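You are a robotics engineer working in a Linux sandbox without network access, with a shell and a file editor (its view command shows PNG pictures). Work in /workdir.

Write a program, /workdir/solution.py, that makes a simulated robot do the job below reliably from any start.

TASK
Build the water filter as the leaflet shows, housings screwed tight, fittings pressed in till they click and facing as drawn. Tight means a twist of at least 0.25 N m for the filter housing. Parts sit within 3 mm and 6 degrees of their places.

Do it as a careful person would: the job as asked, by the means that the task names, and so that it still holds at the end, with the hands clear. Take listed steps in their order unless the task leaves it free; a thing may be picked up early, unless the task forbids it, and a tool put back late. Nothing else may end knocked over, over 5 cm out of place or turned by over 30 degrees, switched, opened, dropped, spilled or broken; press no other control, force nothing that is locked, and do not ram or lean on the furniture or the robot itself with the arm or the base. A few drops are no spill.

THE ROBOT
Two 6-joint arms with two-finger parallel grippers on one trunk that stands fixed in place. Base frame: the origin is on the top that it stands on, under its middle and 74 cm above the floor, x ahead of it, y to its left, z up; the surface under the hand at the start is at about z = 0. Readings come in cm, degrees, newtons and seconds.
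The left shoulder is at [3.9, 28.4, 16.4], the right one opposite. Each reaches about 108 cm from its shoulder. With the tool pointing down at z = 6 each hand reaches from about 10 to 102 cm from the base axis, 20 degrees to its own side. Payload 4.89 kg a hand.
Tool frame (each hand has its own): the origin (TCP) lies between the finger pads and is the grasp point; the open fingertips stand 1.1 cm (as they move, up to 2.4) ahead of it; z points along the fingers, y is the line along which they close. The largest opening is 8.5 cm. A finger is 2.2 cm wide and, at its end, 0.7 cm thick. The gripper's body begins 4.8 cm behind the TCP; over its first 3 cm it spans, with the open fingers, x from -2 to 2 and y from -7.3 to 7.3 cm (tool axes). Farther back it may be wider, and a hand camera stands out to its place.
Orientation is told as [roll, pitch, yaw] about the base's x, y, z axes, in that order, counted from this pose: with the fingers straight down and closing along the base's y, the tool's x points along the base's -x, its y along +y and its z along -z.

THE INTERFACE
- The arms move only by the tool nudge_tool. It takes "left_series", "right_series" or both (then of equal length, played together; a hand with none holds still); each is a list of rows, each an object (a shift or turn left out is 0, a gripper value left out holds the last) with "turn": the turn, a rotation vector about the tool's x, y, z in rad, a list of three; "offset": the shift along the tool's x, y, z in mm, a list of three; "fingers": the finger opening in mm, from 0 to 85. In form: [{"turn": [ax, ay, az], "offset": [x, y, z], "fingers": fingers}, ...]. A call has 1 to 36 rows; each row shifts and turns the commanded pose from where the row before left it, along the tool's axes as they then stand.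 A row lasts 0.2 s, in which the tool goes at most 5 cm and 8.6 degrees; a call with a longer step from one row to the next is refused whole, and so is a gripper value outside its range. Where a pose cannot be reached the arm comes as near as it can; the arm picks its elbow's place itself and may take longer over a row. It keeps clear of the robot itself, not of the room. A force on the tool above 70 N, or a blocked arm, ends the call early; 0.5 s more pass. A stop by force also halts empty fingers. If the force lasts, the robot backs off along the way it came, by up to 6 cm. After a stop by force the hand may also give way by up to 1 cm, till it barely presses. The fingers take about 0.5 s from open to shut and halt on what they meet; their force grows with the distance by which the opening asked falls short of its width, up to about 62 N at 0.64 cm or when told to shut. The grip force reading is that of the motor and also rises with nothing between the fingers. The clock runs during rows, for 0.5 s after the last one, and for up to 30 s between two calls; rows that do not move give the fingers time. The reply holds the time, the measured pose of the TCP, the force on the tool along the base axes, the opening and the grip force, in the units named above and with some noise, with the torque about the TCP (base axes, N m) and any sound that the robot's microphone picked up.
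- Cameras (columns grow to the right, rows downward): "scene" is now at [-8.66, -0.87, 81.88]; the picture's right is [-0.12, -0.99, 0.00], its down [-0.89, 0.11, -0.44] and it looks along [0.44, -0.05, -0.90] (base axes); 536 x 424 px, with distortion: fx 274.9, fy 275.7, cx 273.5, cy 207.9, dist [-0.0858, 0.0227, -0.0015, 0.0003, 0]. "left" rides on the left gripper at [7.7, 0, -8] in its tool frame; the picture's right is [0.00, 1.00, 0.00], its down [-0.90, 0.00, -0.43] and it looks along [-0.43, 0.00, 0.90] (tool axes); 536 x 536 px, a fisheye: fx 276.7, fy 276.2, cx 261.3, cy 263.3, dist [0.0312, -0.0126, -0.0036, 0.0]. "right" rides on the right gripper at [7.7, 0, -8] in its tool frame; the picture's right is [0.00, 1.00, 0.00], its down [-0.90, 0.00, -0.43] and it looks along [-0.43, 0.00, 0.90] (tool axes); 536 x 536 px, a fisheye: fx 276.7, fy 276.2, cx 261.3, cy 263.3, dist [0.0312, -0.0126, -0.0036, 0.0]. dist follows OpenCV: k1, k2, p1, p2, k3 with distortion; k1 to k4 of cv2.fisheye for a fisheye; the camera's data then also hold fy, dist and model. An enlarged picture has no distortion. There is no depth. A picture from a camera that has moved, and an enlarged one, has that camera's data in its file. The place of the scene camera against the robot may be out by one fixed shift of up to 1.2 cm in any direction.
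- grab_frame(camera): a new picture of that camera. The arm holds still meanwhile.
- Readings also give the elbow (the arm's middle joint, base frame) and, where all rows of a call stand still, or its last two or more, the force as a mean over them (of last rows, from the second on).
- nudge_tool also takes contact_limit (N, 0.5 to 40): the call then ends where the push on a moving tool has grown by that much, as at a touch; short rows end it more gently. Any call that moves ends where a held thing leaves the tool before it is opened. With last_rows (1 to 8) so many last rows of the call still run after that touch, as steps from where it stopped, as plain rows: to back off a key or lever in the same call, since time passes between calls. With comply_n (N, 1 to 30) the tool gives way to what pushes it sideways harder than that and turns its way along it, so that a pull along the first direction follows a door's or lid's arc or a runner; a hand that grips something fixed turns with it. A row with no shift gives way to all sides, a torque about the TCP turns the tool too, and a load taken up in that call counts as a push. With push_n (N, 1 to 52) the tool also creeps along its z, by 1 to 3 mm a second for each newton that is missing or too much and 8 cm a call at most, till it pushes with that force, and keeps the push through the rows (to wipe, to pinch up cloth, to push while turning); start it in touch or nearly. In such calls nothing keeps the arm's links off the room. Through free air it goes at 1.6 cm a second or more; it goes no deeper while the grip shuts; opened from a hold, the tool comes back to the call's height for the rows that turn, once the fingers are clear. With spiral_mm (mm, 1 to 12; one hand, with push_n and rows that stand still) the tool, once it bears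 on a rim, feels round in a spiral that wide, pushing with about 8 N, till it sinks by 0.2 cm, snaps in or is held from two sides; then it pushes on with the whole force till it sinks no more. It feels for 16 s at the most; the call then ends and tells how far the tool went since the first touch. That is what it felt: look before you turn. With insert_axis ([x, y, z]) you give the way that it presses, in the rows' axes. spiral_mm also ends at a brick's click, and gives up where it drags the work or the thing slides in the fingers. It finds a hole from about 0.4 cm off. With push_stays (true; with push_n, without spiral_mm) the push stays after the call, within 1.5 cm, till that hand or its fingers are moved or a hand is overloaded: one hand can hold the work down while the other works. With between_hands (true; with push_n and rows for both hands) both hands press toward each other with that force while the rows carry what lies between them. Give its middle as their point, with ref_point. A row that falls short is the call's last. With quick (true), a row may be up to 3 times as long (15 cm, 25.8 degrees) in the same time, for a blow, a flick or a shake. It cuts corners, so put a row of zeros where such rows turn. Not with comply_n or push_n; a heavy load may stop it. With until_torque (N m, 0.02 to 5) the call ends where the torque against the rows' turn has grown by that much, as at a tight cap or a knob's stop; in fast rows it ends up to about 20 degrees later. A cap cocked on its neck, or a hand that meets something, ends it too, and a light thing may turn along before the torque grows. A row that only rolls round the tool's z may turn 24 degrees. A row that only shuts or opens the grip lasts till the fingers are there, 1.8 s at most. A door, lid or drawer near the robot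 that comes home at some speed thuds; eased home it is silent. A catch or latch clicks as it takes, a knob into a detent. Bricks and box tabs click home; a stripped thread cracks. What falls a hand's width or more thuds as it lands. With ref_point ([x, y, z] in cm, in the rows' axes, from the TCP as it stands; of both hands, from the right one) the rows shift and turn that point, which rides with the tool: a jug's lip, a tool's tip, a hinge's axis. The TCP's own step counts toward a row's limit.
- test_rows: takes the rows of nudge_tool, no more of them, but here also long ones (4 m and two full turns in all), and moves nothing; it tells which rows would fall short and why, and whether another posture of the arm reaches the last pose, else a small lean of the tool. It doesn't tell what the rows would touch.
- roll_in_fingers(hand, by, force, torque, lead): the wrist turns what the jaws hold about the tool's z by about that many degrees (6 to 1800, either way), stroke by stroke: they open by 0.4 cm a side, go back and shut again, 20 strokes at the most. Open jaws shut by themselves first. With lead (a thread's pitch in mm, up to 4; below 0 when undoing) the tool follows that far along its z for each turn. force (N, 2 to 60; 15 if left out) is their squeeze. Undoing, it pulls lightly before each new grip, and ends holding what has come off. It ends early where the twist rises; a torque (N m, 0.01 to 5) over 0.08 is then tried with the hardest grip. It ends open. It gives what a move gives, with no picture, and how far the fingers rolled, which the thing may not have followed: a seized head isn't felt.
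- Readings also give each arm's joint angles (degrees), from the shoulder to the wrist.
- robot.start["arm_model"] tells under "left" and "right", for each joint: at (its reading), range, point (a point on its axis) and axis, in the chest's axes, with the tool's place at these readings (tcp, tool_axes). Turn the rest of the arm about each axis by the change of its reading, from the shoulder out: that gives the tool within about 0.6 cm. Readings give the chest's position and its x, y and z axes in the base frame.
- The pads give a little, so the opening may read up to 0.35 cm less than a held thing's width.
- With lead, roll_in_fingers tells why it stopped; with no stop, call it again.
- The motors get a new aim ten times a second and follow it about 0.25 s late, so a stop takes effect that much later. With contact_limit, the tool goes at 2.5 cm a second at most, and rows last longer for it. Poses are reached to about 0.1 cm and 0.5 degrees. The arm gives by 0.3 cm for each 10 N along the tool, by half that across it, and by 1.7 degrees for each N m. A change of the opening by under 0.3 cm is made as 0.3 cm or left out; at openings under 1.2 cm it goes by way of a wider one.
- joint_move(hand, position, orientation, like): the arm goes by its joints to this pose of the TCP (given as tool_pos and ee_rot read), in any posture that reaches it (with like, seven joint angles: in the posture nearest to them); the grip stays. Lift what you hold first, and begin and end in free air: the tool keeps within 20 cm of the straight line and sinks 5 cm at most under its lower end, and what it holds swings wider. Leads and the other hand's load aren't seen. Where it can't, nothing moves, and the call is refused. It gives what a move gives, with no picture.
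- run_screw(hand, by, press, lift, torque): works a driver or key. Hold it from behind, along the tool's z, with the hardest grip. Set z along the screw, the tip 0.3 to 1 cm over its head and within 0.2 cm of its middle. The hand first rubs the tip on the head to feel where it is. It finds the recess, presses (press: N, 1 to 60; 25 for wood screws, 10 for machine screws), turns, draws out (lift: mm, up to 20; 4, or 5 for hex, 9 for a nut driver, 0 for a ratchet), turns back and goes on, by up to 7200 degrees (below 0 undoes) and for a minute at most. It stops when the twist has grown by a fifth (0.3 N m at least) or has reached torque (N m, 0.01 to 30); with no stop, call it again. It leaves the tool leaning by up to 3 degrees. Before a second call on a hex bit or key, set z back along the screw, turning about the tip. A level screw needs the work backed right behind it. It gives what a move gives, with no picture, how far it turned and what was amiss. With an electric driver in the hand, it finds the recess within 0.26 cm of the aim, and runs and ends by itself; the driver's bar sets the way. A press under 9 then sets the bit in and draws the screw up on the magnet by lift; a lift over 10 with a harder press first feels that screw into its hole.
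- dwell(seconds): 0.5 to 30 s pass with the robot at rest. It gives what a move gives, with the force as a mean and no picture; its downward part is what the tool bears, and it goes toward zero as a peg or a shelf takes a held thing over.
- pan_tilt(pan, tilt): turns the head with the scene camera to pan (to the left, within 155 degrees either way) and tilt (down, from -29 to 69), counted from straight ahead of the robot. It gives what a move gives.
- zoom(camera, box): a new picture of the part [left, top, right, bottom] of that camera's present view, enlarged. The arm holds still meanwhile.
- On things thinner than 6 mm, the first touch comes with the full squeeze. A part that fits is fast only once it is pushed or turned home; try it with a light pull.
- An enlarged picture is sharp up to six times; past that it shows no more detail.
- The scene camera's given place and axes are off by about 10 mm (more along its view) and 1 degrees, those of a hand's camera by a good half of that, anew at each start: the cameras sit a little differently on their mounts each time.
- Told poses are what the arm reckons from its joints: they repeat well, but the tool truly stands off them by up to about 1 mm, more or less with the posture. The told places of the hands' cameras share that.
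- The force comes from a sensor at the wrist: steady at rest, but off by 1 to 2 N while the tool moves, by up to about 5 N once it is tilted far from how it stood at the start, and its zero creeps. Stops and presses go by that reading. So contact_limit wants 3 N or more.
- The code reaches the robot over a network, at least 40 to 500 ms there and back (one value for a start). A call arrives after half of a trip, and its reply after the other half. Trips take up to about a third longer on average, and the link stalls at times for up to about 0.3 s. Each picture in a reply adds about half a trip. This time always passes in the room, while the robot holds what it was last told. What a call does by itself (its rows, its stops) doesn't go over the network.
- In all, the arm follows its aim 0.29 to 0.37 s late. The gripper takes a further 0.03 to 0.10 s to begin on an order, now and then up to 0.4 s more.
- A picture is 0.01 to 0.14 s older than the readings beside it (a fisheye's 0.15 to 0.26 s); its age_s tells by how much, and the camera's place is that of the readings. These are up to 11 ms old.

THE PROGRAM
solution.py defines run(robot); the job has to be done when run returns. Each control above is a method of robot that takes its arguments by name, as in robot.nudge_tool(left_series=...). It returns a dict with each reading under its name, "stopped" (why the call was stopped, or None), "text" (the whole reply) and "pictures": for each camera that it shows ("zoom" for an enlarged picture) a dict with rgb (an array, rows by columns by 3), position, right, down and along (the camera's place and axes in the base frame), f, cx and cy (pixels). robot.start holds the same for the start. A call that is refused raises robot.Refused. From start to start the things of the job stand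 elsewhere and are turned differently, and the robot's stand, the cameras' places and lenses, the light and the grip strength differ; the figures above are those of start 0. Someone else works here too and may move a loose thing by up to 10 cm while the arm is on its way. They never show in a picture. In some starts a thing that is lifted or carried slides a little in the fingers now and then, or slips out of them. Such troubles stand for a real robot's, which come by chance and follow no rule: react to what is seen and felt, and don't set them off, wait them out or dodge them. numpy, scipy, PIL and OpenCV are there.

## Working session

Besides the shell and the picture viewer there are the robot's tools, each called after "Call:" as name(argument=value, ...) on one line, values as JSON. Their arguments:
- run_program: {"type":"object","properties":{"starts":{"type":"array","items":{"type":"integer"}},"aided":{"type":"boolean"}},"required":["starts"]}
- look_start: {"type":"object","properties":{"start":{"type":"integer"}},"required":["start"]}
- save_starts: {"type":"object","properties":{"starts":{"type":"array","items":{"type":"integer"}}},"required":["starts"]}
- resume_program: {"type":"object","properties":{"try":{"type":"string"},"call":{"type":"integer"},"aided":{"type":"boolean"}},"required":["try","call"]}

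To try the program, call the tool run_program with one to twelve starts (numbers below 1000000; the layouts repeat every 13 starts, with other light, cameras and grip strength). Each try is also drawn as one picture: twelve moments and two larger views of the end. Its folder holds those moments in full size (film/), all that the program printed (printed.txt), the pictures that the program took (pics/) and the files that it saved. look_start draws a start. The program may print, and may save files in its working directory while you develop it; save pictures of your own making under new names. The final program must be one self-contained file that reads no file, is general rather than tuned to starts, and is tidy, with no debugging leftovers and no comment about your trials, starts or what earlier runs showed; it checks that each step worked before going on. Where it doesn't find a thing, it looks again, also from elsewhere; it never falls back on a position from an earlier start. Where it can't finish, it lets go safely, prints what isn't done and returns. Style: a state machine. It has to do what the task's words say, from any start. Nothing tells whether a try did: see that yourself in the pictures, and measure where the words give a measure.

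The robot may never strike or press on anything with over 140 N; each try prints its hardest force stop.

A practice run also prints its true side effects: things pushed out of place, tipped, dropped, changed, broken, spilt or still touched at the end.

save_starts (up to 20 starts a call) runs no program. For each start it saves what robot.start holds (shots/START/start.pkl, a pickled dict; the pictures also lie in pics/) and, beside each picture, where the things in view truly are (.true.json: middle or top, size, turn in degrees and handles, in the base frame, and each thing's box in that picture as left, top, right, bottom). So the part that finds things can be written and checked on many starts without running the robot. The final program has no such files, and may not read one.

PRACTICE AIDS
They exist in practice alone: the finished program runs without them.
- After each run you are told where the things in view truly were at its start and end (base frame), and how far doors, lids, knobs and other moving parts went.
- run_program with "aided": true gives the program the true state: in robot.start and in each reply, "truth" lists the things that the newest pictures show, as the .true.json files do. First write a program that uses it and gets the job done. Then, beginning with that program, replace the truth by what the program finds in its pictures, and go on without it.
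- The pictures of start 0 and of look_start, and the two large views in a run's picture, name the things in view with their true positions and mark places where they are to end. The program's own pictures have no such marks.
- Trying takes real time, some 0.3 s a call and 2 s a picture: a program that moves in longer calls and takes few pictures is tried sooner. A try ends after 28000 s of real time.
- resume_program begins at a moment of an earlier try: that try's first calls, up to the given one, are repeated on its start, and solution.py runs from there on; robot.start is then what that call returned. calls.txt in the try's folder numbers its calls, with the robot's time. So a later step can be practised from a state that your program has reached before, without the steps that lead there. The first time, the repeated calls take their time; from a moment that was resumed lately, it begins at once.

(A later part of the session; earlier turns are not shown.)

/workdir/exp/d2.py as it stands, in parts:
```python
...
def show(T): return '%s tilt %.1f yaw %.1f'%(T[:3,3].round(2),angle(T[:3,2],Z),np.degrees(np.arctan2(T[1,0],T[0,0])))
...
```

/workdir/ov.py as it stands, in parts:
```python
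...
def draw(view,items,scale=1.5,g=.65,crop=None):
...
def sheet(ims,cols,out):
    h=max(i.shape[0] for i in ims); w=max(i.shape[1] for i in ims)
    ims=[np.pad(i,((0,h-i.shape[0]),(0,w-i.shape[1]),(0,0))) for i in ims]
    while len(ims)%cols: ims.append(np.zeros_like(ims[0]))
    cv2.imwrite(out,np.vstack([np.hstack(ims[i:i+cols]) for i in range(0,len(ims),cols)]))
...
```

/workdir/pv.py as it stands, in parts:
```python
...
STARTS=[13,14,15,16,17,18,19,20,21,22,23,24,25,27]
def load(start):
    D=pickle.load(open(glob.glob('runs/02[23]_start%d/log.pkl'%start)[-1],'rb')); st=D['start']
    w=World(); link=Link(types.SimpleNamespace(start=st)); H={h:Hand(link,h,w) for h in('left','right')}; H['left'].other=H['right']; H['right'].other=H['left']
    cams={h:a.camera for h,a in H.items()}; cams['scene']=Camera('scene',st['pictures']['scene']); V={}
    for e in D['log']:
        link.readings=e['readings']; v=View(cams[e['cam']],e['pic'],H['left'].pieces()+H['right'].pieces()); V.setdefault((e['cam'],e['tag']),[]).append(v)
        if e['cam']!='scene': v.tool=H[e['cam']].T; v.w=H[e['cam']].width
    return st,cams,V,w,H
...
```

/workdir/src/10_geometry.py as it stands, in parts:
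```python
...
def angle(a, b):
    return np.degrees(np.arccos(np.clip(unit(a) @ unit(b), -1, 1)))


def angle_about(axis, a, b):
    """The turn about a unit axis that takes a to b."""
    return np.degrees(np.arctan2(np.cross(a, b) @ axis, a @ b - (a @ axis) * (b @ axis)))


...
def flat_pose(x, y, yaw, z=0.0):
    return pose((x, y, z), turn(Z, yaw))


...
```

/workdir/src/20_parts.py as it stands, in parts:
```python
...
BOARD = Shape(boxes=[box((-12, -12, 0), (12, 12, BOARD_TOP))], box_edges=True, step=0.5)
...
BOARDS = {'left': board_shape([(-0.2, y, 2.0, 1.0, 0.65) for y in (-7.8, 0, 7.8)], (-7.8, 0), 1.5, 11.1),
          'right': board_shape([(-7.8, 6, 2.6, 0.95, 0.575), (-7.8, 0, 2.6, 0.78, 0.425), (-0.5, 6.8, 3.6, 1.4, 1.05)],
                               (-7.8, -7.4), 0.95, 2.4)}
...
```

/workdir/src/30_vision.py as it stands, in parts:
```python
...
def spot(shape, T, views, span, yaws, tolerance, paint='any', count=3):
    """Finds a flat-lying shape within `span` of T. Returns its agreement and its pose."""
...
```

```bash
cd /workdir && sed -n 1,260p src/70_builder.py
```

```text
# ---------------------------------------------------------------------------- the state machine

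PATIENCE = 16
HOVER, HOOK_TILT = 0.45, 5
PRESS_GRASP = Grasp(pose(Z * (0.5 + fingertip(4.8)), DOWN), 4.8)
SCREW_HEIGHT, FREE_TURNING, TIGHT = 13.3, 900, 0.45
LANDMARKS = {  # shape, paint, a rough pose, how far off it may stand, its yaws, tolerance, width of the picture
    'base': (BASE, 'any', flat_pose(32, 0, 0), (19, 25), range(0, 180, 4), 0.5, 66),
    'left': (BOARD, 'wood', flat_pose(38, 30, 0), (17, 20), range(-44, 46, 4), 0.6, 66),
    'right': (BOARD, 'wood', flat_pose(38, -30, 0), (17, 20), range(-44, 46, 4), 0.6, 66),
    'leaflet': (LEAFLET, 'any', pose((60, 0, 0), turn(Y, 30)), (17, 38), range(-30, 31, 3), 0.75, 90)}


class Builder:
    """Builds the filter. Each state is a method that does one step and returns the next state."""

    def __init__(self, robot):
        self.link, self.world = Link(robot), World()
        self.hands = left, right = [Hand(self.link, side, self.world) for side in ('left', 'right')]
        left.other, right.other = right, left
        self.hand, self.todo, self.attempts = left, assembly(), 0
        self.thing, self.move, self.frame = None, None, None
        self.places, self.second_chance = [], False

    def run(self):
        state = self.overview
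        while state:
            try:
                state = state()
            except Trouble as trouble:
                print(f'{self.seat.name}: {trouble}')
                state = self.recover

    # ---- helpers

    @property
    def seat(self):
        return self.todo[0]

    def count_attempt(self):
        """Counts one more attempt at the present seat, and tells whether that is one too many."""
        self.attempts += 1
        return self.attempts > PATIENCE

    def use(self, hand):
        hand.other.park()
        self.hand = hand
        return hand

    def use_nearest(self, point):
        return self.use(self.hands[int(point[1] < 0)])

    def seek_near(self, *points):
        """Starts a search that begins at the points and goes on over the whole table."""
        known = [T[:3, 3] + 3 * X for T in (*self.world.boards.values(), self.world.base)]
        everywhere = known + list(grid((22, -54), (48, 54), 26))
        if points:
            everywhere.sort(key=lambda place: np.linalg.norm(place - points[0]))
        self.places = [point * (1, 1, 0) for point in points] + everywhere
        return self.seek

    def lose(self, *things):
        self.world.things = [thing for thing in self.world.things if thing not in things]
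        self.thing = None
        return self.seek_near(*(thing.centre for thing in things))

    def review(self, views):
        """The loose things that should show in the views, but don't."""
        gone = []
        for thing in self.world.loose():
            others = self.world.bodies(thing)
            in_view = [view for view in views if agreement(*thing.body, [view], others)[1] > 0.65
                       and view.inside(view.project(carry(thing.T, thing.kind.shape.core()))).all()]
            if thing is not self.thing and len(in_view) > 1:
                seen = thing.kind.refine(thing.T, in_view, others)
                if seen.score > thing.score:
                    thing.T, thing.score = seen.T, seen.score
                elif seen.score < min(FOUND - 0.08, thing.score - 0.2):
                    gone.append(thing)
        return gone

    def follow_base(self, views):
        """Takes the base's pose from the views. Tells whether it is still about where it was."""
        others = [thing.body for thing in self.world.things]
        T = fit(BASE, self.world.base, views, [0.5, 0.25, 0.12, 0.06], (0.8, 0.8, 0, 0, 0, 3), others)
        found = agreement(BASE, T, views, others, reach=0.08)[0] > 0.45
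        if found:
            self.world.move_base(T)
        return found

    def find_base(self):
        """Finds the base anew after it has been moved."""
        views = self.hand.look(self.world.base[:3, 3], 46, 56, 2)
        self.world.move_base(spot(BASE, self.world.base, views, 13, range(-45, 46, 3), 0.4, count=8)[1])
        if not self.follow_base(views):
            raise Trouble('the base is not in sight')

    def measure_grip(self, view):
        """Finds how the load sits in the fingers. It may have slid or turned between the pads."""
        hand, kind = self.hand, self.thing.kind
        if not hand.has_load():
            raise Trouble('the part has slipped out')
        skew = np.degrees(0.05 / kind.shape.size) + 3 * (self.move.grasp not in Grasp.all_of(kind))

        def reading(grip):
            T = fit(kind.shape, hand.T @ grip, [view], [0.15, 0.08, 0.05, 0.03], (0.2, 0.08, 0.3, skew, 5, skew),
                    tint=kind.tint, axes=hand.T[:3, :3])
            return kind.likeness(T, [view], ()), inverse(hand.T) @ T

        score, grip = reading(hand.grip)
        if score < 0.7:
            slid = max((reading(shifted(pivoted(hand.grip, turn(Y, a), 1.5 * Z), (x, 0, z))) for a, x, z in
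                        itertools.product((-12, 0, 12), (-0.5, 0, 0.5), (-0.4, 0.2, 0.8))), key=lambda pair: pair[0])
            score, grip = slid if slid[0] > score + 0.08 else (score, grip)
        if score > 0.35:
            hand.grip, self.thing.T = grip, hand.T @ grip

    def check_grip(self):
        self.measure_grip(self.hand.picture(carry(self.hand.T @ self.hand.grip, self.thing.kind.shape.centre),
                                            2.2 * self.thing.kind.shape.size + 2))

    def tool_at(self, height):
        """The tool's pose that holds the load at that height over its target."""
        return raised(self.frame @ self.move.target, height) @ inverse(self.hand.grip)

    def height(self):
        """How high the load is over its target."""
        return (self.hand.T @ self.hand.grip - self.frame @ self.move.target)[2, 3]

    def release(self):
        self.thing.T = self.hand.T @ self.hand.grip
        self.thing.seat = self.seat if self.move.seat is self.seat else None
        self.hand.let_go(LET_GO, self.move.grasp.approach)

    def set_down(self):
        """Lowers the load onto a roomy place of the table, just as it is held, and lets it go."""
        hand = self.hand
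        for place in roomy_places(self.world, hand.held):
            if hand.travel(shifted(hand.T, (place - carry(hand.T @ hand.grip, hand.held.kind.shape.centre)) * (1, 1, 0))):
                break
        hand.feel(raised(hand.aim, -hand.aim[2, 3]), 5)
        hand.held.T = hand.T @ hand.grip
        hand.let_go(LET_GO, 5)

    # ---- states: getting to know the table

    def overview(self):
        """Finds the base, the boards and the leaflet roughly, with the scene camera."""
        if self.attempts:
            self.link.call('pan_tilt', pan=(0, 12, -12)[self.attempts % 3], tilt=(55, 64)[self.attempts % 2])
        picture = self.link.call('grab_frame', camera='scene')['pictures']['scene']
        camera, robot, found = Camera('scene', picture), self.hands[0].pieces() + self.hands[1].pieces(), {}
        for name, (shape, paint, rough, span, yaws, tolerance, width) in LANDMARKS.items():
            part = camera.box_around(told_pose(picture), carry(rough, shape.centre), width)
            view = View(camera, self.link.call('zoom', camera='scene', box=part)['pictures']['zoom'], robot)
            score, found[name] = spot(shape, rough, [view], np.array(span), yaws, tolerance, paint, 6)
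            if score < 0.25:
                raise Trouble(f'the scene camera does not show the {name} {"board" if shape is BOARD else "clearly"}')
        self.world.base, self.world.leaflet, self.world.boards = found.pop('base'), found.pop('leaflet'), found
        return self.survey

    def survey(self):
        """Calibrates the hands' cameras on the base, and finds the parts."""
        world, zones = self.world, []
        world.set_room(UNSEEN)
        rough_base, rough_boards = world.base, dict(world.boards)
        for hand in self.hands:
            hand.fingers(5)
            hand.park()
        for hand in self.hands:
            middle = world.base[:3, 3] + 3 * Z
            views = self.use(hand).look(middle, 42, 40, 3, rolling=0.15)
            pads = hand.picture(carry(hand.T, 0.5 * Z), 10)
            pads.robot_pieces = []
            world.base, quality = calibrate(hand.camera, world.base, views, pads, pad_marks(hand.width), hand.T)
            if quality < 0.6:
                raise Trouble(f'the {hand.side} camera could not be calibrated')
            board = shifted(rough_boards[hand.side], world.base[:3, 3] - rough_base[:3, 3])
            zones += [(views, middle, 18), (hand.look(board[:3, 3] + (3, 0, 2), 46, 44, 3), board[:3, 3] + 3 * X, 21)]
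            quality, world.boards[hand.side] = spot(BOARDS[hand.side], board, zones[-1][0], 3.5, range(-6, 7, 2), 0.35)
            if quality < 0.45:
                raise Trouble(f'the {hand.side} board does not show clearly')
        world.leaflet = shifted(world.leaflet, world.base[:3, 3] - rough_base[:3, 3])
        world.set_room()
        world.things = detect(world.missing(), world, [zones[0], zones[1], zones[3]])
        return self.seek_near()

    def seek(self):
        """Looks at one place after another for the parts whose place is not known."""
        world = self.world
        if not world.missing() or not self.places:
            return self.choose
        place = self.places.pop(0)
        try:
            views = self.use_nearest(place).look(place + 2 * Z, 44, 44, 3)
        except Trouble:
            return self.seek
        gone = self.review(views)
        world.things = [thing for thing in world.things if thing not in gone]
        for any_way in (False, True):
            world.things += detect(world.missing(), world, [(views, place, 20)], any_way)
        return self.seek

    # ---- states: fetching a part

    def choose(self):
        """Picks the part that is easiest to bring to the next seat."""
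        if not self.todo or self.count_attempt():
            return self.finish
        things, dearest = self.world.loose(self.seat.kind), np.inf
        if not things:
            return self.seek_near()
        self.thing = things[0]
        for thing in things if len(things) > 1 else ():
            move = Planner(self.hands, thing, self.seat).first_move(dearest)
            if move:
                self.thing, dearest = thing, move.cost
        return self.locate

    def locate(self):
        """Looks closely at the chosen part and at its neighbours."""
        thing, size = self.thing, self.thing.kind.shape.size
        views = self.use_nearest(thing.centre).look(thing.centre, max(25, 3.5 * size), 2 * size + 12, 2 + (tilt(thing.T) > 15),
                                                    subject=(*thing.body, self.world.bodies(thing)))
        found = []
        for any_way in (False, True):
            if not any(seen.score > FOUND + 0.15 for seen in found):
                found += detect({thing.kind: 1}, self.world, [(views, thing.centre, 2)], any_way, thing)
        if not found:
            return self.lose(thing)
        seen = max(found, key=lambda seen: seen.score)
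        thing.T, thing.score = seen.T, seen.score
        gone = self.review(views)
        return self.lose(*gone) if gone else self.pick

    def pick(self):
        """Takes the part and lifts it."""
        thing, kind = self.thing, self.thing.kind
        move = self.move = (Planner(self.hands, thing, self.seat).first_move(9)
                            or Planner(self.hands, thing, self.seat, askew_grasps(self.world, thing)).first_move())
        if not move:
            raise Trouble('there is no way to take the part')
        hand, grasp, others = self.use(move.hand), move.grasp, self.world.bodies(thing)
        thing.failed.append(move.source @ grasp.G)
        hand.fingers(move.opening)
        hand.go(backed(move.source @ grasp.G, grasp.approach))
        view = hand.picture(thing.centre, 2.2 * kind.shape.size + 3)
        source = fit(kind.shape, move.source, [view], [0.25, 0.12, 0.06, 0.03], (0.3, 0.3, 0.02, 0.5, 0.5, 2), others, kind.tint)
        if kind.likeness(source, [view], others) < 0.4 - 0.1 * (len(thing.failed) - 1):
            raise Trouble('the part is no longer where it was')
        hand.settle(backed(source @ grasp.G, grasp.approach))
        if hand.feel(source @ grasp.G, 6) > 0.25:
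            raise Trouble('the hand met something on its way to the part')
        hand.grip = inverse(hand.T) @ source
        hand.fingers(grasp.width - (0.55 if kind.shape is CARTRIDGE else 0.75))
        if not -0.35 < hand.width - grasp.width < 0.35:
            raise Trouble('the fingers did not shut on the part as planned')
        hand.held, hand.held_width, hand.grip = thing, hand.width, shifted(hand.grip, -Y * (hand.grip - inverse(grasp.G))[1, 3])
        hand.straight(raised(hand.aim, LIFT), 1.0, rest=1)
        self.check_grip()
```

```bash
cd /workdir && sed -n 260,500p src/70_builder.py; cat pv.py; cat t14.py; cat ov.py; cat mont.py
```

```text
        self.check_grip()
        thing.failed, self.second_chance = [], True
        return self.bring

    def bring(self):
        """Carries the part to above its seat, or to above a place where it can be taken in a better way."""
        hand, thing, grasp, world = self.hand, self.thing, self.move.grasp, self.world
        as_held = Grasp(inverse(hand.grip), grasp.width, 0, grasp.approach)
        move = Planner(self.hands, thing, self.seat, in_hand=(hand, as_held)).first_move()
        if move:
            self.move.seat, self.move.target = move.seat, move.target
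        seat, self.frame = self.move.seat, self.move.seat.frame(world)
        heights = [seat.shaft + 1.5]
        if seat is self.seat:
            top = max([BOSS_TOP] + [carry(other.T, other.kind.shape.skin()[:, :3])[:, 2].max() for other in world.things if other.seat])
            heights = np.linspace(max(top + 1.5 - seat.T[2, 3], heights[0]), heights[0], 3)
        if not any(hand.travel(self.tool_at(height), 12) for height in np.unique(heights)[::-1]):
            raise Trouble('there is no clear way to carry the part')
        self.check_grip()
        if seat is self.seat and not self.follow_base([hand.picture((self.frame @ seat.T)[:3, 3] * (1, 1, 0) + 4 * Z, 30)]):
            self.find_base()
            return self.finish if self.count_attempt() else self.bring
        return self.align

    # ---- states: putting a part in

    def align(self):
        """Brings the part just over the mouth of its seat, going by pictures that show both."""
        hand, seat, world = self.hand, self.move.seat, self.world
        self.frame = seat.frame(world)
        hand.settle(self.tool_at(max(self.height(), seat.shaft + HOVER)))
        if hand.feel(self.tool_at(seat.mouth + HOVER), 6) > 0.3:
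            raise Trouble('the part met something on its way down')
        mouth = (self.frame @ self.move.target)[:3, 3] + Z * seat.mouth
        below = [thing for thing in world.things if thing.seat and seat.fit == 'push' and np.linalg.norm(thing.centre - mouth) < 5]
        shape, T = below[0].body if below else (BASE if seat is self.seat else BOARDS.get(seat.support), self.frame)
        for _ in range(3 if shape else 0):
            view = hand.picture(mouth + Z, 15 if self.thing.kind.shape.size > 4 else 12)
            self.measure_grip(view)
            others = [thing.body for thing in world.things if thing not in below]
            seen = fit(shape, T, [view], [0.15, 0.08, 0.05, 0.03], (0.3, 0.3, 0.02 if below else 0.15, 0.3, 0.3, 1), others)
            self.frame, T = seen @ inverse(T) @ self.frame, seen
            off = np.linalg.norm((self.tool_at(seat.mouth + HOVER) - hand.T)[:3, 3])
            hand.settle(self.tool_at(seat.mouth + HOVER))
            if off < 0.2:
                break
        return self.hook if seat.fit == 'hook' else self.insert

    def hook(self):
        """Hooks a gasket's far side over its boss, and draws the near side after it."""
        hand = self.hand
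        centre = (self.frame @ self.move.target)[:3, 3]
        far = unit((centre - hand.T[:3, 3]) * (1, 1, 0))

        def tilted(height, shift):
            return shifted(pivoted(self.tool_at(height), turn(np.cross(Z, far), HOOK_TILT), centre + Z * height), shift * far)

        hand.settle(tilted(self.seat.mouth + HOVER, 0.1))
        hand.feel(tilted(self.seat.mouth - 0.7, 0.1), 4, 0.1)
        hand.straight(tilted(self.height() + 0.05, -0.08), rest=2)
        self.release()
        return self.inspect

    def insert(self):
        """Lowers the part into its seat, and pushes it home where the seat asks for that."""
        hand, seat, clicks = self.hand, self.move.seat, self.link.clicks
        hand.feel(self.tool_at(seat.landing - (0.4 if seat.mouth else 1.0)), 20 if seat.fit == 'push' else 5, 0.2)
        if seat.mouth and seat.fit != 'screw' and self.height() > seat.mouth - 0.3 and hand.has_load():
            hand.play([hand.aim] * 2, push_n=20 if seat.fit in ('push', 'click') else 9, spiral_mm=4,
                      insert_axis=(-hand.T[2, :3]).tolist())
        for force in (25, 40) if seat.fit in ('push', 'click') else ():
            if self.link.clicks == clicks and self.height() < seat.mouth - 0.3 and (seat.fit == 'click' or self.height() > 0.1):
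                hand.feel(raised(hand.aim, -2.5), force, 0.2)
        if not hand.has_load():
            raise Trouble('the part has slipped out')
        self.release()
        if seat is not self.seat:
            return self.choose
        if seat.fit == 'click' and self.link.clicks > clicks:
            return self.accept
        return self.inspect

    def inspect(self):
        """Looks at how the part sits in its seat, and decides what it still needs."""
        hand, thing, seat, kind = self.hand, self.thing, self.seat, self.thing.kind
        if self.count_attempt():
            return self.finish
        home, width = self.world.base @ seat.T, 2 * kind.shape.size + 12
        middle = carry(home, kind.shape.centre)
        views = hand.look(middle, max(25, 3.5 * kind.shape.size), width, 2, [hand.picture(middle, width)],
                          (kind.shape, home, self.world.bodies(thing)))
        if not self.follow_base(views):
            self.find_base()
            return self.inspect
        home, others = self.world.base @ seat.T, self.world.bodies(thing)
        found = [fit(kind.shape, raised(home, height), views, [0.25, 0.12, 0.06, 0.04], (0.4, 0.4, 0.4, 8, 8, 6), others, kind.tint)
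                 for height in np.linspace(0, seat.mouth, 4)]
        thing.score, thing.T = max(((kind.likeness(T, views, others), T) for T in found), key=lambda pair: pair[0])
        offset = thing.T[:3, 3] - home[:3, 3]
        centred = thing.score > FOUND - 0.1 and np.linalg.norm(offset[:2]) < 0.35
        if centred and seat.fit == 'screw':
            return self.screw
        if centred and seat.fit != 'click' and offset[2] < 0.2 and tilt(thing.T) < 5:
            return self.accept
        if centred and seat.fit == 'hook':
            return self.press
        thing.seat = None
        return self.pick if thing.score > FOUND + 0.1 else self.locate

    def press(self):
        """Pushes a gasket down its boss with two fingertips, one of them on its highest side."""
        slope = self.thing.T[:2, 2]
        stances = np.array(sorted(self.world.base @ self.seat.T @ SPINS, key=lambda T: -abs(T[:2, 1] @ slope)))
        for count, hand in itertools.product((6, len(stances)), (self.hand, self.hand.other)):
            best = station(hand, self.thing, stances[:count], PRESS_GRASP, 0, 0)[1]
            if best is not None:
                break
        else:
            raise Trouble('there is no way to press the gasket')
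        self.use(hand).fingers(PRESS_GRASP.width)
        hand.go(raised(stances[best] @ PRESS_GRASP.G, 2.5))
        view = hand.picture(stances[best][:3, 3] + Z, 12)
        base = fit(BASE, self.world.base, [view], [0.15, 0.08, 0.05, 0.03], (0.3, 0.3, 0.1, 0.3, 0.3, 1), [self.thing.body])
        down = base @ inverse(self.world.base) @ stances[best] @ PRESS_GRASP.G
        hand.settle(raised(down, 2.2))
        hand.feel(raised(down, -1.2), 35)
        hand.straight(raised(down, 4), rest=1)
        return self.inspect

    def wrench(self):
        """The hand that can turn the housing furthest in one stroke, with the stroke's first and last wrist angle."""
        offers, top = [], pose(np.r_[self.thing.centre[:2], SCREW_HEIGHT], DOWN)
        bodies = self.world.bodies(self.thing) + self.world.room
        for hand in (self.hand, self.hand.other):
            def is_free(angle):
                T = hand.rolled(top, angle)
                return T is not None and hand.can_take([T, raised(T, 4)]) and crowding([T], 7.0, bodies)[0] < 1
            runs = [list(run) for free, run in itertools.groupby(np.arange(-165, 166, 15) * hand.roll_sense, is_free) if free]
            offers += [(len(run), hand, run[0], run[-1]) for run in runs if len(run) > 5]
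        if not offers:
            raise Trouble('no hand can turn the housing')
        return max(offers, key=lambda offer: offer[0])[1:]

    def screw(self):
        """Turns the housing down, stroke by stroke, until it is tight."""
        hand, first, last = self.wrench()
        thing, top = self.thing, pose(np.r_[self.thing.centre[:2], SCREW_HEIGHT], DOWN)
        self.use(hand).fingers(7.0)
        hand.go(raised(hand.rolled(top, first), 4))
        view = hand.picture(thing.centre + 2 * Z, 17)
        thing.T = fit(HOUSING, thing.T, [view], [0.2, 0.1, 0.05], (0.2, 0.2, 0.05, 0.5, 0.5, 0), self.world.bodies(thing))
        top = pose(np.r_[carry(thing.T, 8 * Z)[:2], SCREW_HEIGHT], DOWN)
        hand.settle(raised(hand.rolled(top, first), 4))
        if hand.feel(hand.rolled(top, first), 8) > 0.3:
            raise Trouble('the hand met something on its way to the housing')
        stroke, seated = abs(last - first), False
        for _ in range(int(2 + 2000 / stroke)):
            hand.fingers(4.6)
            if not 4.95 < hand.width < 5.7:
                raise Trouble('the fingers did not shut on the housing')
            if seated and self.tighten():
                hand.aim = hand.T
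                hand.let_go(1.2, 5)
                return self.accept
            if not seated:
                quick = np.clip(FREE_TURNING - thing.turned, 0, stroke)
                seated = any(hand.spin(degrees, step, push_n=push, until_torque=0.15)
                             for degrees, step, push in ((quick, 22, 6), (stroke - quick, 3.5, 12)) if degrees > 1)
            else:
                seated = False
            thing.turned += abs(hand.q[5] - first)
            hand.fingers(6.5)
            hand.aim = hand.T
            hand.straight(hand.rolled(top, hand.q[5]))
            hand.spin((first - hand.q[5]) * hand.roll_sense, 23)
        raise Trouble('the housing does not get tight')

    def tighten(self):
        """Turns on in small steps. Tells whether the twist has become tight; it is left standing then."""
        for _ in range(12):
            self.hand.play([self.hand.aim @ flat_pose(0, 0, 2.5)] * 3, push_n=15)
            if self.hand.reading('wrist_torque')[2] > TIGHT:
                return True
        return False

    def accept(self):
        """Notes that the part is home."""
        self.thing.seat, self.thing.T = self.seat, self.world.base @ self.seat.T
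        self.todo.pop(0)
        self.thing, self.attempts = None, 0
        return self.choose

    # ---- states: when something went wrong, and the end

    def recover(self):
        """Frees the hand, and goes on from what is still known."""
        hand, thing = self.hand, self.thing
        if self.count_attempt():
            return self.finish
        if not self.world.things:
            return self.overview
        hand.play([hand.aim] * 3)
        hand.aim = hand.T
        if hand.has_load():
            hand.feel(raised(hand.aim, LIFT), 15)
            if self.second_chance:
                self.second_chance = False
                self.check_grip()
                return self.bring
            self.set_down()
            return self.choose
        slipped = hand.held
        if slipped:
            thing.T = hand.T @ hand.grip
            if np.linalg.norm((self.world.base @ self.seat.T - thing.T)[:2, 3]) < 1:
                thing.seat = self.seat
        hand.let_go(LET_GO, 4)
        if thing and thing.seat:
            return self.inspect
        return self.lose(thing) if slipped else self.choose

    def finish(self):
        """Leaves the hands empty and clear, and tells what is not done."""
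        for hand in (self.hand, self.hand.other) if self.world.room else ():
            with contextlib.suppress(Trouble):
                if hand.has_load():
                    self.set_down()
                hand.held = None
                hand.park()
        print('Not done: ' + ', '.join(seat.name for seat in self.todo) if self.todo else 'The filter is built.')
        return None


def run(robot):
    Builder(robot).run()
# offline: survey data -> views
from ov import *
import types
STARTS=[13,14,15,16,17,18,19,20,21,22,23,24,25,27]
def load(start):
    D=pickle.load(open(glob.glob('runs/02[23]_start%d/log.pkl'%start)[-1],'rb')); st=D['start']
    w=World(); link=Link(types.SimpleNamespace(start=st)); H={h:Hand(link,h,w) for h in('left','right')}; H['left'].other=H['right']; H['right'].other=H['left']
    cams={h:a.camera for h,a in H.items()}; cams['scene']=Camera('scene',st['pictures']['scene']); V={}
    for e in D['log']:
        link.readings=e['readings']; v=View(cams[e['cam']],e['pic'],H['left'].pieces()+H['right'].pieces()); V.setdefault((e['cam'],e['tag']),[]).append(v)
        if e['cam']!='scene': v.tool=H[e['cam']].T; v.w=H[e['cam']].width
    return st,cams,V,w,H
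def ready(start):
    st,cams,V,w,H=load(start); R=pickle.load(open('cache/cal%d.pkl'%start,'rb'))
    for h in H: cams[h].fix=R['fix'+h]; cams[h].white=R['white'+h]; w.boards[h]=R['board'+h]
    w.base=R['baseleft']
    if 'leaflet' not in R:
        v=V['scene','scene'][3]; C=search(LEAFLET,'any',[flat_pose(0,0,y)@pose(R=turn(Y,30)) for y in range(-30,31,3)],grid((44,-35),(72,35),.9),[v],.7,6)
        C=[fit(LEAFLET,T,[v],[.8,.4,.2],(2,2,.3,.5,3,5)) for T in C]; R['leaflet']=shifted(max(C,key=lambda T:agreement(LEAFLET,T,[v],reach=.2)[0]),w.base[:3,3]-R['scene_base'][:3,3]); pickle.dump(R,open('cache/cal%d.pkl'%start,'wb'))
    w.set_room(R['leaflet']); return st,V,w,H
def park(h,T=None):
    h.link.readings=dict(h.link.readings); T=pose((50,38*h.outward,46),DOWN); q=h.joints(T)
    h.link.readings[h.side+'_tool_pos']=T[:3,3]; h.link.readings[h.side+'_ee_rot']=[0,0,0]; h.link.readings[h.side+'_joint angles']=np.insert(q,2,0); h.aim=T
def things(s): return [Thing(KINDS[n],T,sc) for n,T,sc in pickle.load(open('cache/things%d.pkl'%s,'rb'))]
from pv import *
for s in STARTS:
    st,cams,V,w,H=load(s); R=pickle.load(open('cache/cal%d.pkl'%s,'rb')); out=[]; t0=time.time()
    for v,(name,(shape,paint,rough,span,yaws,tol,wd)) in zip(V['scene','scene'],LANDMARKS.items()):
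        sc,T=spot(shape,rough,[v],np.array(span),yaws,tol,paint,6); ref=R.get({'base':'baseleft','leaflet':'leaflet'}.get(name,'board'+name))
        out.append('%s %.2f d%s y%.0f'%(name[:4],sc,(T-ref)[:2,3].round(1),angle(T[:3,1],ref[:3,1])))
    print(s,'%.0fs'%(time.time()-t0),' '.join(out),flush=True)
# offline helpers: load the program's modules, draw overlays
import glob,pickle,time,json,os,sys
for _f in sorted(glob.glob('/workdir/src/*.py')): exec(compile(open(_f).read(),_f,'exec'))
def draw(view,items,scale=1.5,g=.65,crop=None):
    im=view.rgb[...,::-1]; im=(255*np.clip(im/np.percentile(im,99.7),0,1)**g).astype(np.uint8)
    o=np.zeros(2)
    if crop is not None:
        u=view.project(np.array(crop[0],float)); h=crop[1]/2*view.f/np.linalg.norm(view.eye-crop[0]); scale=crop[2]/2/h; o=u-h
        im=cv2.warpAffine(im,np.array([[scale,0,-o[0]*scale],[0,scale,-o[1]*scale]]),(crop[2],crop[2]),flags=cv2.INTER_CUBIC)
    else:
        im=cv2.warpAffine(im,np.array([[scale,0,0],[0,scale,0.]]),(int(im.shape[1]*scale),int(im.shape[0]*scale)),flags=cv2.INTER_CUBIC)
    for it in items:
        ol=Outline(view,it[0],it[1])
        for u,s in zip(view.project(carry(it[1],ol.points)),ol.side):
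            cv2.circle(im,tuple(np.round((u-o)*scale*8).astype(int)),8,(it[2] if len(it)>2 else (0,0,255) if s else (0,255,255)),-1,cv2.LINE_AA,3)
    return im
def sheet(ims,cols,out):
    h=max(i.shape[0] for i in ims); w=max(i.shape[1] for i in ims)
    ims=[np.pad(i,((0,h-i.shape[0]),(0,w-i.shape[1]),(0,0))) for i in ims]
    while len(ims)%cols: ims.append(np.zeros_like(ims[0]))
    cv2.imwrite(out,np.vstack([np.hstack(ims[i:i+cols]) for i in range(0,len(ims),cols)]))
def show(T): return '%s tilt %.1f yaw %.1f'%(T[:3,3].round(2),angle(T[:3,2],Z),np.degrees(np.arctan2(T[1,0],T[0,0])))
np.set_printoptions(suppress=True,precision=3,linewidth=170)
import sys,cv2,numpy as np,glob,os
# mont.py cols size out files...
cols=int(sys.argv[1]); sz=int(sys.argv[2]); out=sys.argv[3]; fs=sys.argv[4:]
ims=[]
for f in fs:
    im=cv2.imread(f)
    if im is None: print('missing',f); continue
    s=sz/max(im.shape[:2]); im=cv2.resize(im,None,fx=s,fy=s,interpolation=cv2.INTER_AREA if s<1 else cv2.INTER_CUBIC)
    if os.environ.get('G'): im=(255*np.clip(im/np.percentile(im,99.5),0,1)**float(os.environ['G'])).astype(np.uint8)
    c=np.zeros((sz,sz,3),np.uint8); c[:im.shape[0],:im.shape[1]]=im[:sz,:sz]
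    cv2.putText(c,os.path.basename(f)[:-4],(3,16),0,0.5,(0,255,255),1); ims.append(c)
while len(ims)%cols: ims.append(np.zeros_like(ims[0]))
cv2.imwrite(out,np.vstack([np.hstack(ims[i:i+cols]) for i in range(0,len(ims),cols)]))
```

```bash
cd /workdir && df -h . | tail -1 && du -sh runs && cat tt.py && sed -i 's/w.set_room(R\[.leaflet.\])/w.leaflet=R["leaflet"]; w.set_room()/' pv.py && cat > t15.py <<'E'
from pv import *
ims=[]
for s in (20,14):
    st,cams,V,w,H=load(s); R=pickle.load(open('cache/cal%d.pkl'%s,'rb'))
    v=V['scene','scene'][2]; shape,paint,rough,span,yaws,tol,wd=LANDMARKS['right']
    sc,T=spot(shape,rough,[v],np.array(span),yaws,tol,paint,6)
    ims.append(draw(v,[(BOARD,T,(0,0,255)),(BOARD,R['boardright'],(0,255,0))],1.3))
    for c in (6,20):
        t0=time.time(); sc,T=spot(shape,rough,[v],np.array(span),yaws,tol,paint,c); print(s,c,sc,show(T),show(R['boardright']),time.time()-t0)
sheet(ims,2,'v/a.png')
E
OMP_NUM_THREADS=1 python3 t15.py
```

```text
/dev/vda        252G  2.6G   79G   4% /
1.1G	runs
import json,glob
def truth(s):
    T={}
    for f in sorted(glob.glob(f'/workdir/shots/{s}/pics/*.true.json')):
        for t in json.load(open(f))['things']: T[(t['name'],tuple(t['centre']))]=t
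    return list(T.values())
if __name__=='__main__':
  for s in range(13):
    print(s,' '.join('%s%s(%.0f,%.0f,%.1f)'%((t['name'].split()[0][:2] if 'cartridge' in t['name'] and 'plug' not in t['name'] else t['name'].split()[-1][:2].upper()),'/%d'%t['tilt'] if t.get('tilt') else '',*t['centre'])+('y%d'%t['yaw'] if 'base' in t['name'] else '') for t in truth(s) if 'gasket' not in t['name']))
20 6 0.459473684392756 [ 35.84 -43.51  -0.  ] tilt 0.0 yaw -17.4 [ 37.08 -35.74  -0.  ] tilt 0.0 yaw 0.9 0.1267392635345459
20 20 0.4643820244887074 [ 35.87 -44.88  -0.  ] tilt 0.0 yaw -45.1 [ 37.08 -35.74  -0.  ] tilt 0.0 yaw 0.9 0.21897029876708984
14 6 0.43862783410137346 [ 32.58 -35.58   0.  ] tilt 0.0 yaw 6.3 [ 35.93 -34.24  -0.  ] tilt 0.0 yaw 7.1 0.11676454544067383
14 20 0.43862783410137346 [ 32.58 -35.58   0.  ] tilt 0.0 yaw 6.3 [ 35.93 -34.24  -0.  ] tilt 0.0 yaw 7.1 0.2343459129333496
```

View /workdir/v/a.png

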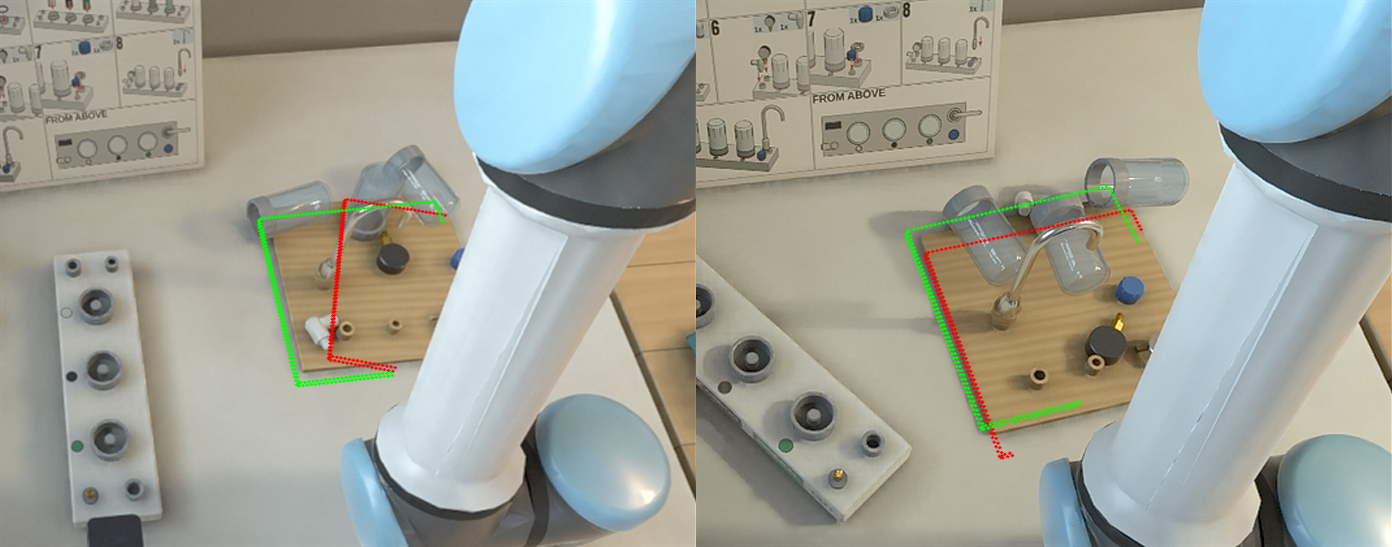

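```bash
cd /workdir && cat > t15.py <<'E'
from pv import *
rng=np.random.default_rng(0)
for s in STARTS:
    st,cams,V,w,H=load(s); R=pickle.load(open('cache/cal%d.pkl'%s,'rb')); out=[]
    for h in H:
        cams[h].fix=R['fix'+h]; cams[h].white=R['white'+h]; ref=R['board'+h]
        t0=time.time()
        rough=flat_pose(*(ref[:2,3]+rng.uniform(-8,8,2)),0)
        sc,T=spot(BOARDS[h],rough,V[h,'zone'],12,range(-30,31,3),0.45,count=8)
        out.append('%s %.2f d%s y%.1f (yaw %.0f) %.1fs'%(h,sc,(T-ref)[:2,3].round(2),angle(T[:3,1],ref[:3,1]),angle_about(Z,X,ref[:3,0]),time.time()-t0))
    print(s,' | '.join(out),flush=True)
E
OMP_NUM_THREADS=1 python3 t15.py; python3 - <<'E'
import json,glob
f=sorted(glob.glob('/workdir/shots/0/pics/*.true.json'))[0]
print(json.dumps(json.load(open(f))['things'][:3]))
print([t['name'] for t in json.load(open(f))['things']])
E
cat exp/e15.py | head -60
```

```text
13 left 0.78 d[-0.  0.] y0.0 (yaw -0) 1.9s | right 0.71 d[0.   0.01] y0.0 (yaw 0) 1.8s
14 left 0.77 d[0. 0.] y0.0 (yaw -0) 1.8s | right 0.78 d[0.01 0.  ] y0.0 (yaw 7) 1.7s
15 left 0.79 d[ 0.   -0.01] y0.0 (yaw -1) 1.9s | right 0.69 d[-0.01  0.  ] y0.0 (yaw 0) 1.7s
16 left 0.78 d[ 0. -0.] y0.0 (yaw 2) 1.9s | right 0.75 d[0.   0.01] y0.0 (yaw -3) 1.7s
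17 left 0.81 d[-0.   -0.01] y0.0 (yaw 0) 1.9s | right 0.73 d[ 0. -0.] y0.0 (yaw -0) 1.7s
18 left 0.76 d[ 0.   -0.03] y0.0 (yaw 5) 1.8s | right 0.75 d[0.   0.01] y0.0 (yaw -3) 1.5s
19 left 0.79 d[0.   0.11] y0.0 (yaw 1) 1.8s | right 0.70 d[ 0. -0.] y0.0 (yaw -0) 1.5s
20 left 0.81 d[-0.  0.] y0.0 (yaw 0) 1.8s | right 0.76 d[0.02 0.03] y0.2 (yaw 1) 1.6s
21 left 0.80 d[ 0. -0.] y0.0 (yaw 3) 1.7s | right 0.79 d[0. 0.] y0.0 (yaw 3) 1.6s
22 left 0.81 d[0.   0.01] y0.0 (yaw -0) 1.8s | right 0.73 d[-0.01  0.  ] y0.0 (yaw -0) 1.7s
23 left 0.81 d[0.   0.03] y0.0 (yaw -1) 1.7s | right 0.74 d[0. 0.] y0.0 (yaw 2) 1.6s
24 left 0.79 d[ 0.01 -0.  ] y0.1 (yaw 0) 1.7s | right 0.70 d[-0.    0.03] y0.1 (yaw -1) 1.6s
25 left 0.79 d[ 0.   -0.01] y0.0 (yaw 0) 1.8s | right 0.71 d[0.   0.01] y0.0 (yaw -0) 1.6s
27 left 0.79 d[-0.   -0.02] y0.0 (yaw 0) 1.8s | right 0.79 d[-0.02 -0.01] y0.0 (yaw 7) 1.6s
[{"name": "water filter base", "centre": [28.4, -3.1, 2.5], "size": [34.0, 9.6, 5.0], "yaw": 160.0, "tilt": 0, "foot_top_z": [0.0, 5.0], "box": [12, -44, 166, 183]}, {"name": "red gasket", "centre": [29.2, 36.3, 2.1], "size": [5.3, 5.3, 0.5], "yaw": -90.0, "tilt": 0, "foot_top_z": [1.8, 2.3], "box": [360, 15, 413, 63]}, {"name": "white filter cartridge", "centre": [44.5, 31.3, 5.3], "size": [3.3, 3.3, 8.5], "yaw": 170.0, "tilt": 0, "foot_top_z": [1.0, 9.5], "box": [332, 127, 386, 166]}]
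['water filter base', 'red gasket', 'white filter cartridge', 'blue cartridge plug', 'red gasket', 'black filter cartridge', 'blue cartridge plug', 'red gasket', 'green filter cartridge', 'blue cartridge plug', 'spout collar', 'filter housing', 'filter housing', 'filter housing', 'inlet elbow', 'pressure gauge']
import pickle,time
def run(robot):
    t0=time.time(); log=[]; w=World(); link=Link(robot); hands={h:Hand(link,h,w) for h in('left','right')}
    hands['left'].other=hands['right']; hands['right'].other=hands['left']
    call=link.call
    def logged(tool,**k):
        r=call(tool,**k)
        if tool=='zoom': log.append(dict(cam=k['camera'],box=k['box'],pic=r['pictures']['zoom'],tag=tag[0],readings={k:v for k,v in link.readings.items() if k not in('pictures','truth')}))
        return r
    link.call=logged; tag=['scene']
    TT=robot.start['truth']; b=[t for t in TT if 'base' in t['name']][0]; w.base=flat_pose(*b['centre'][:2],b['yaw'])
    g=sorted([t['centre'] for t in TT if 'gasket' in t['name']],key=lambda c:c[1])[1]
    c=[t['centre'] for t in TT if 'collar' in t['name']]; c=c[0] if c else [29.2,-45,0]
    zones={'left':np.array([g[0]+10,g[1],2]),'right':np.array([c[0]+10,c[1]+7.5,2])}
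    w.room=[(Shape(boxes=[box((56,-60,0),(90,60,12)),box((61,-60,0),(90,60,28)),box((73,-60,0),(90,60,100)),box((-50,max(g[1]+27,56),0),(100,90,100)),box((23,-60,0),(60,60,19))]),np.eye(4))]
    sp=robot.start['pictures']['scene']; cam=Camera('scene',sp)
    for p,wd in(((30,0,2),66),((38,30,1),66),((38,-30,1),66),((62,0,12),90)): link.call('zoom',camera='scene',box=cam.box_around(told_pose(sp),np.array(p,float),wd))
    for h,a in hands.items():
        a.travel(pose([42,30*a.outward,40],DOWN),5)
    for h,a in hands.items():
        vs=[]; tag[0]='base'
        for k in range(3): vs.append(a.look(carry(w.base,[0,0,3]),42,40,vs))
        tag[0]='pad'; a.picture(carry(a.T,[0,0,.5]),10); vs=[]; tag[0]='zone'
        for k in range(3): vs.append(a.look(zones[h],46,44,vs))
        a.travel(pose([42,36*a.outward,40],DOWN))
    st=dict(robot.start)
    pickle.dump(dict(start=st,log=log),open('log.pkl','wb')); print('real',round(time.time()-t0))
```

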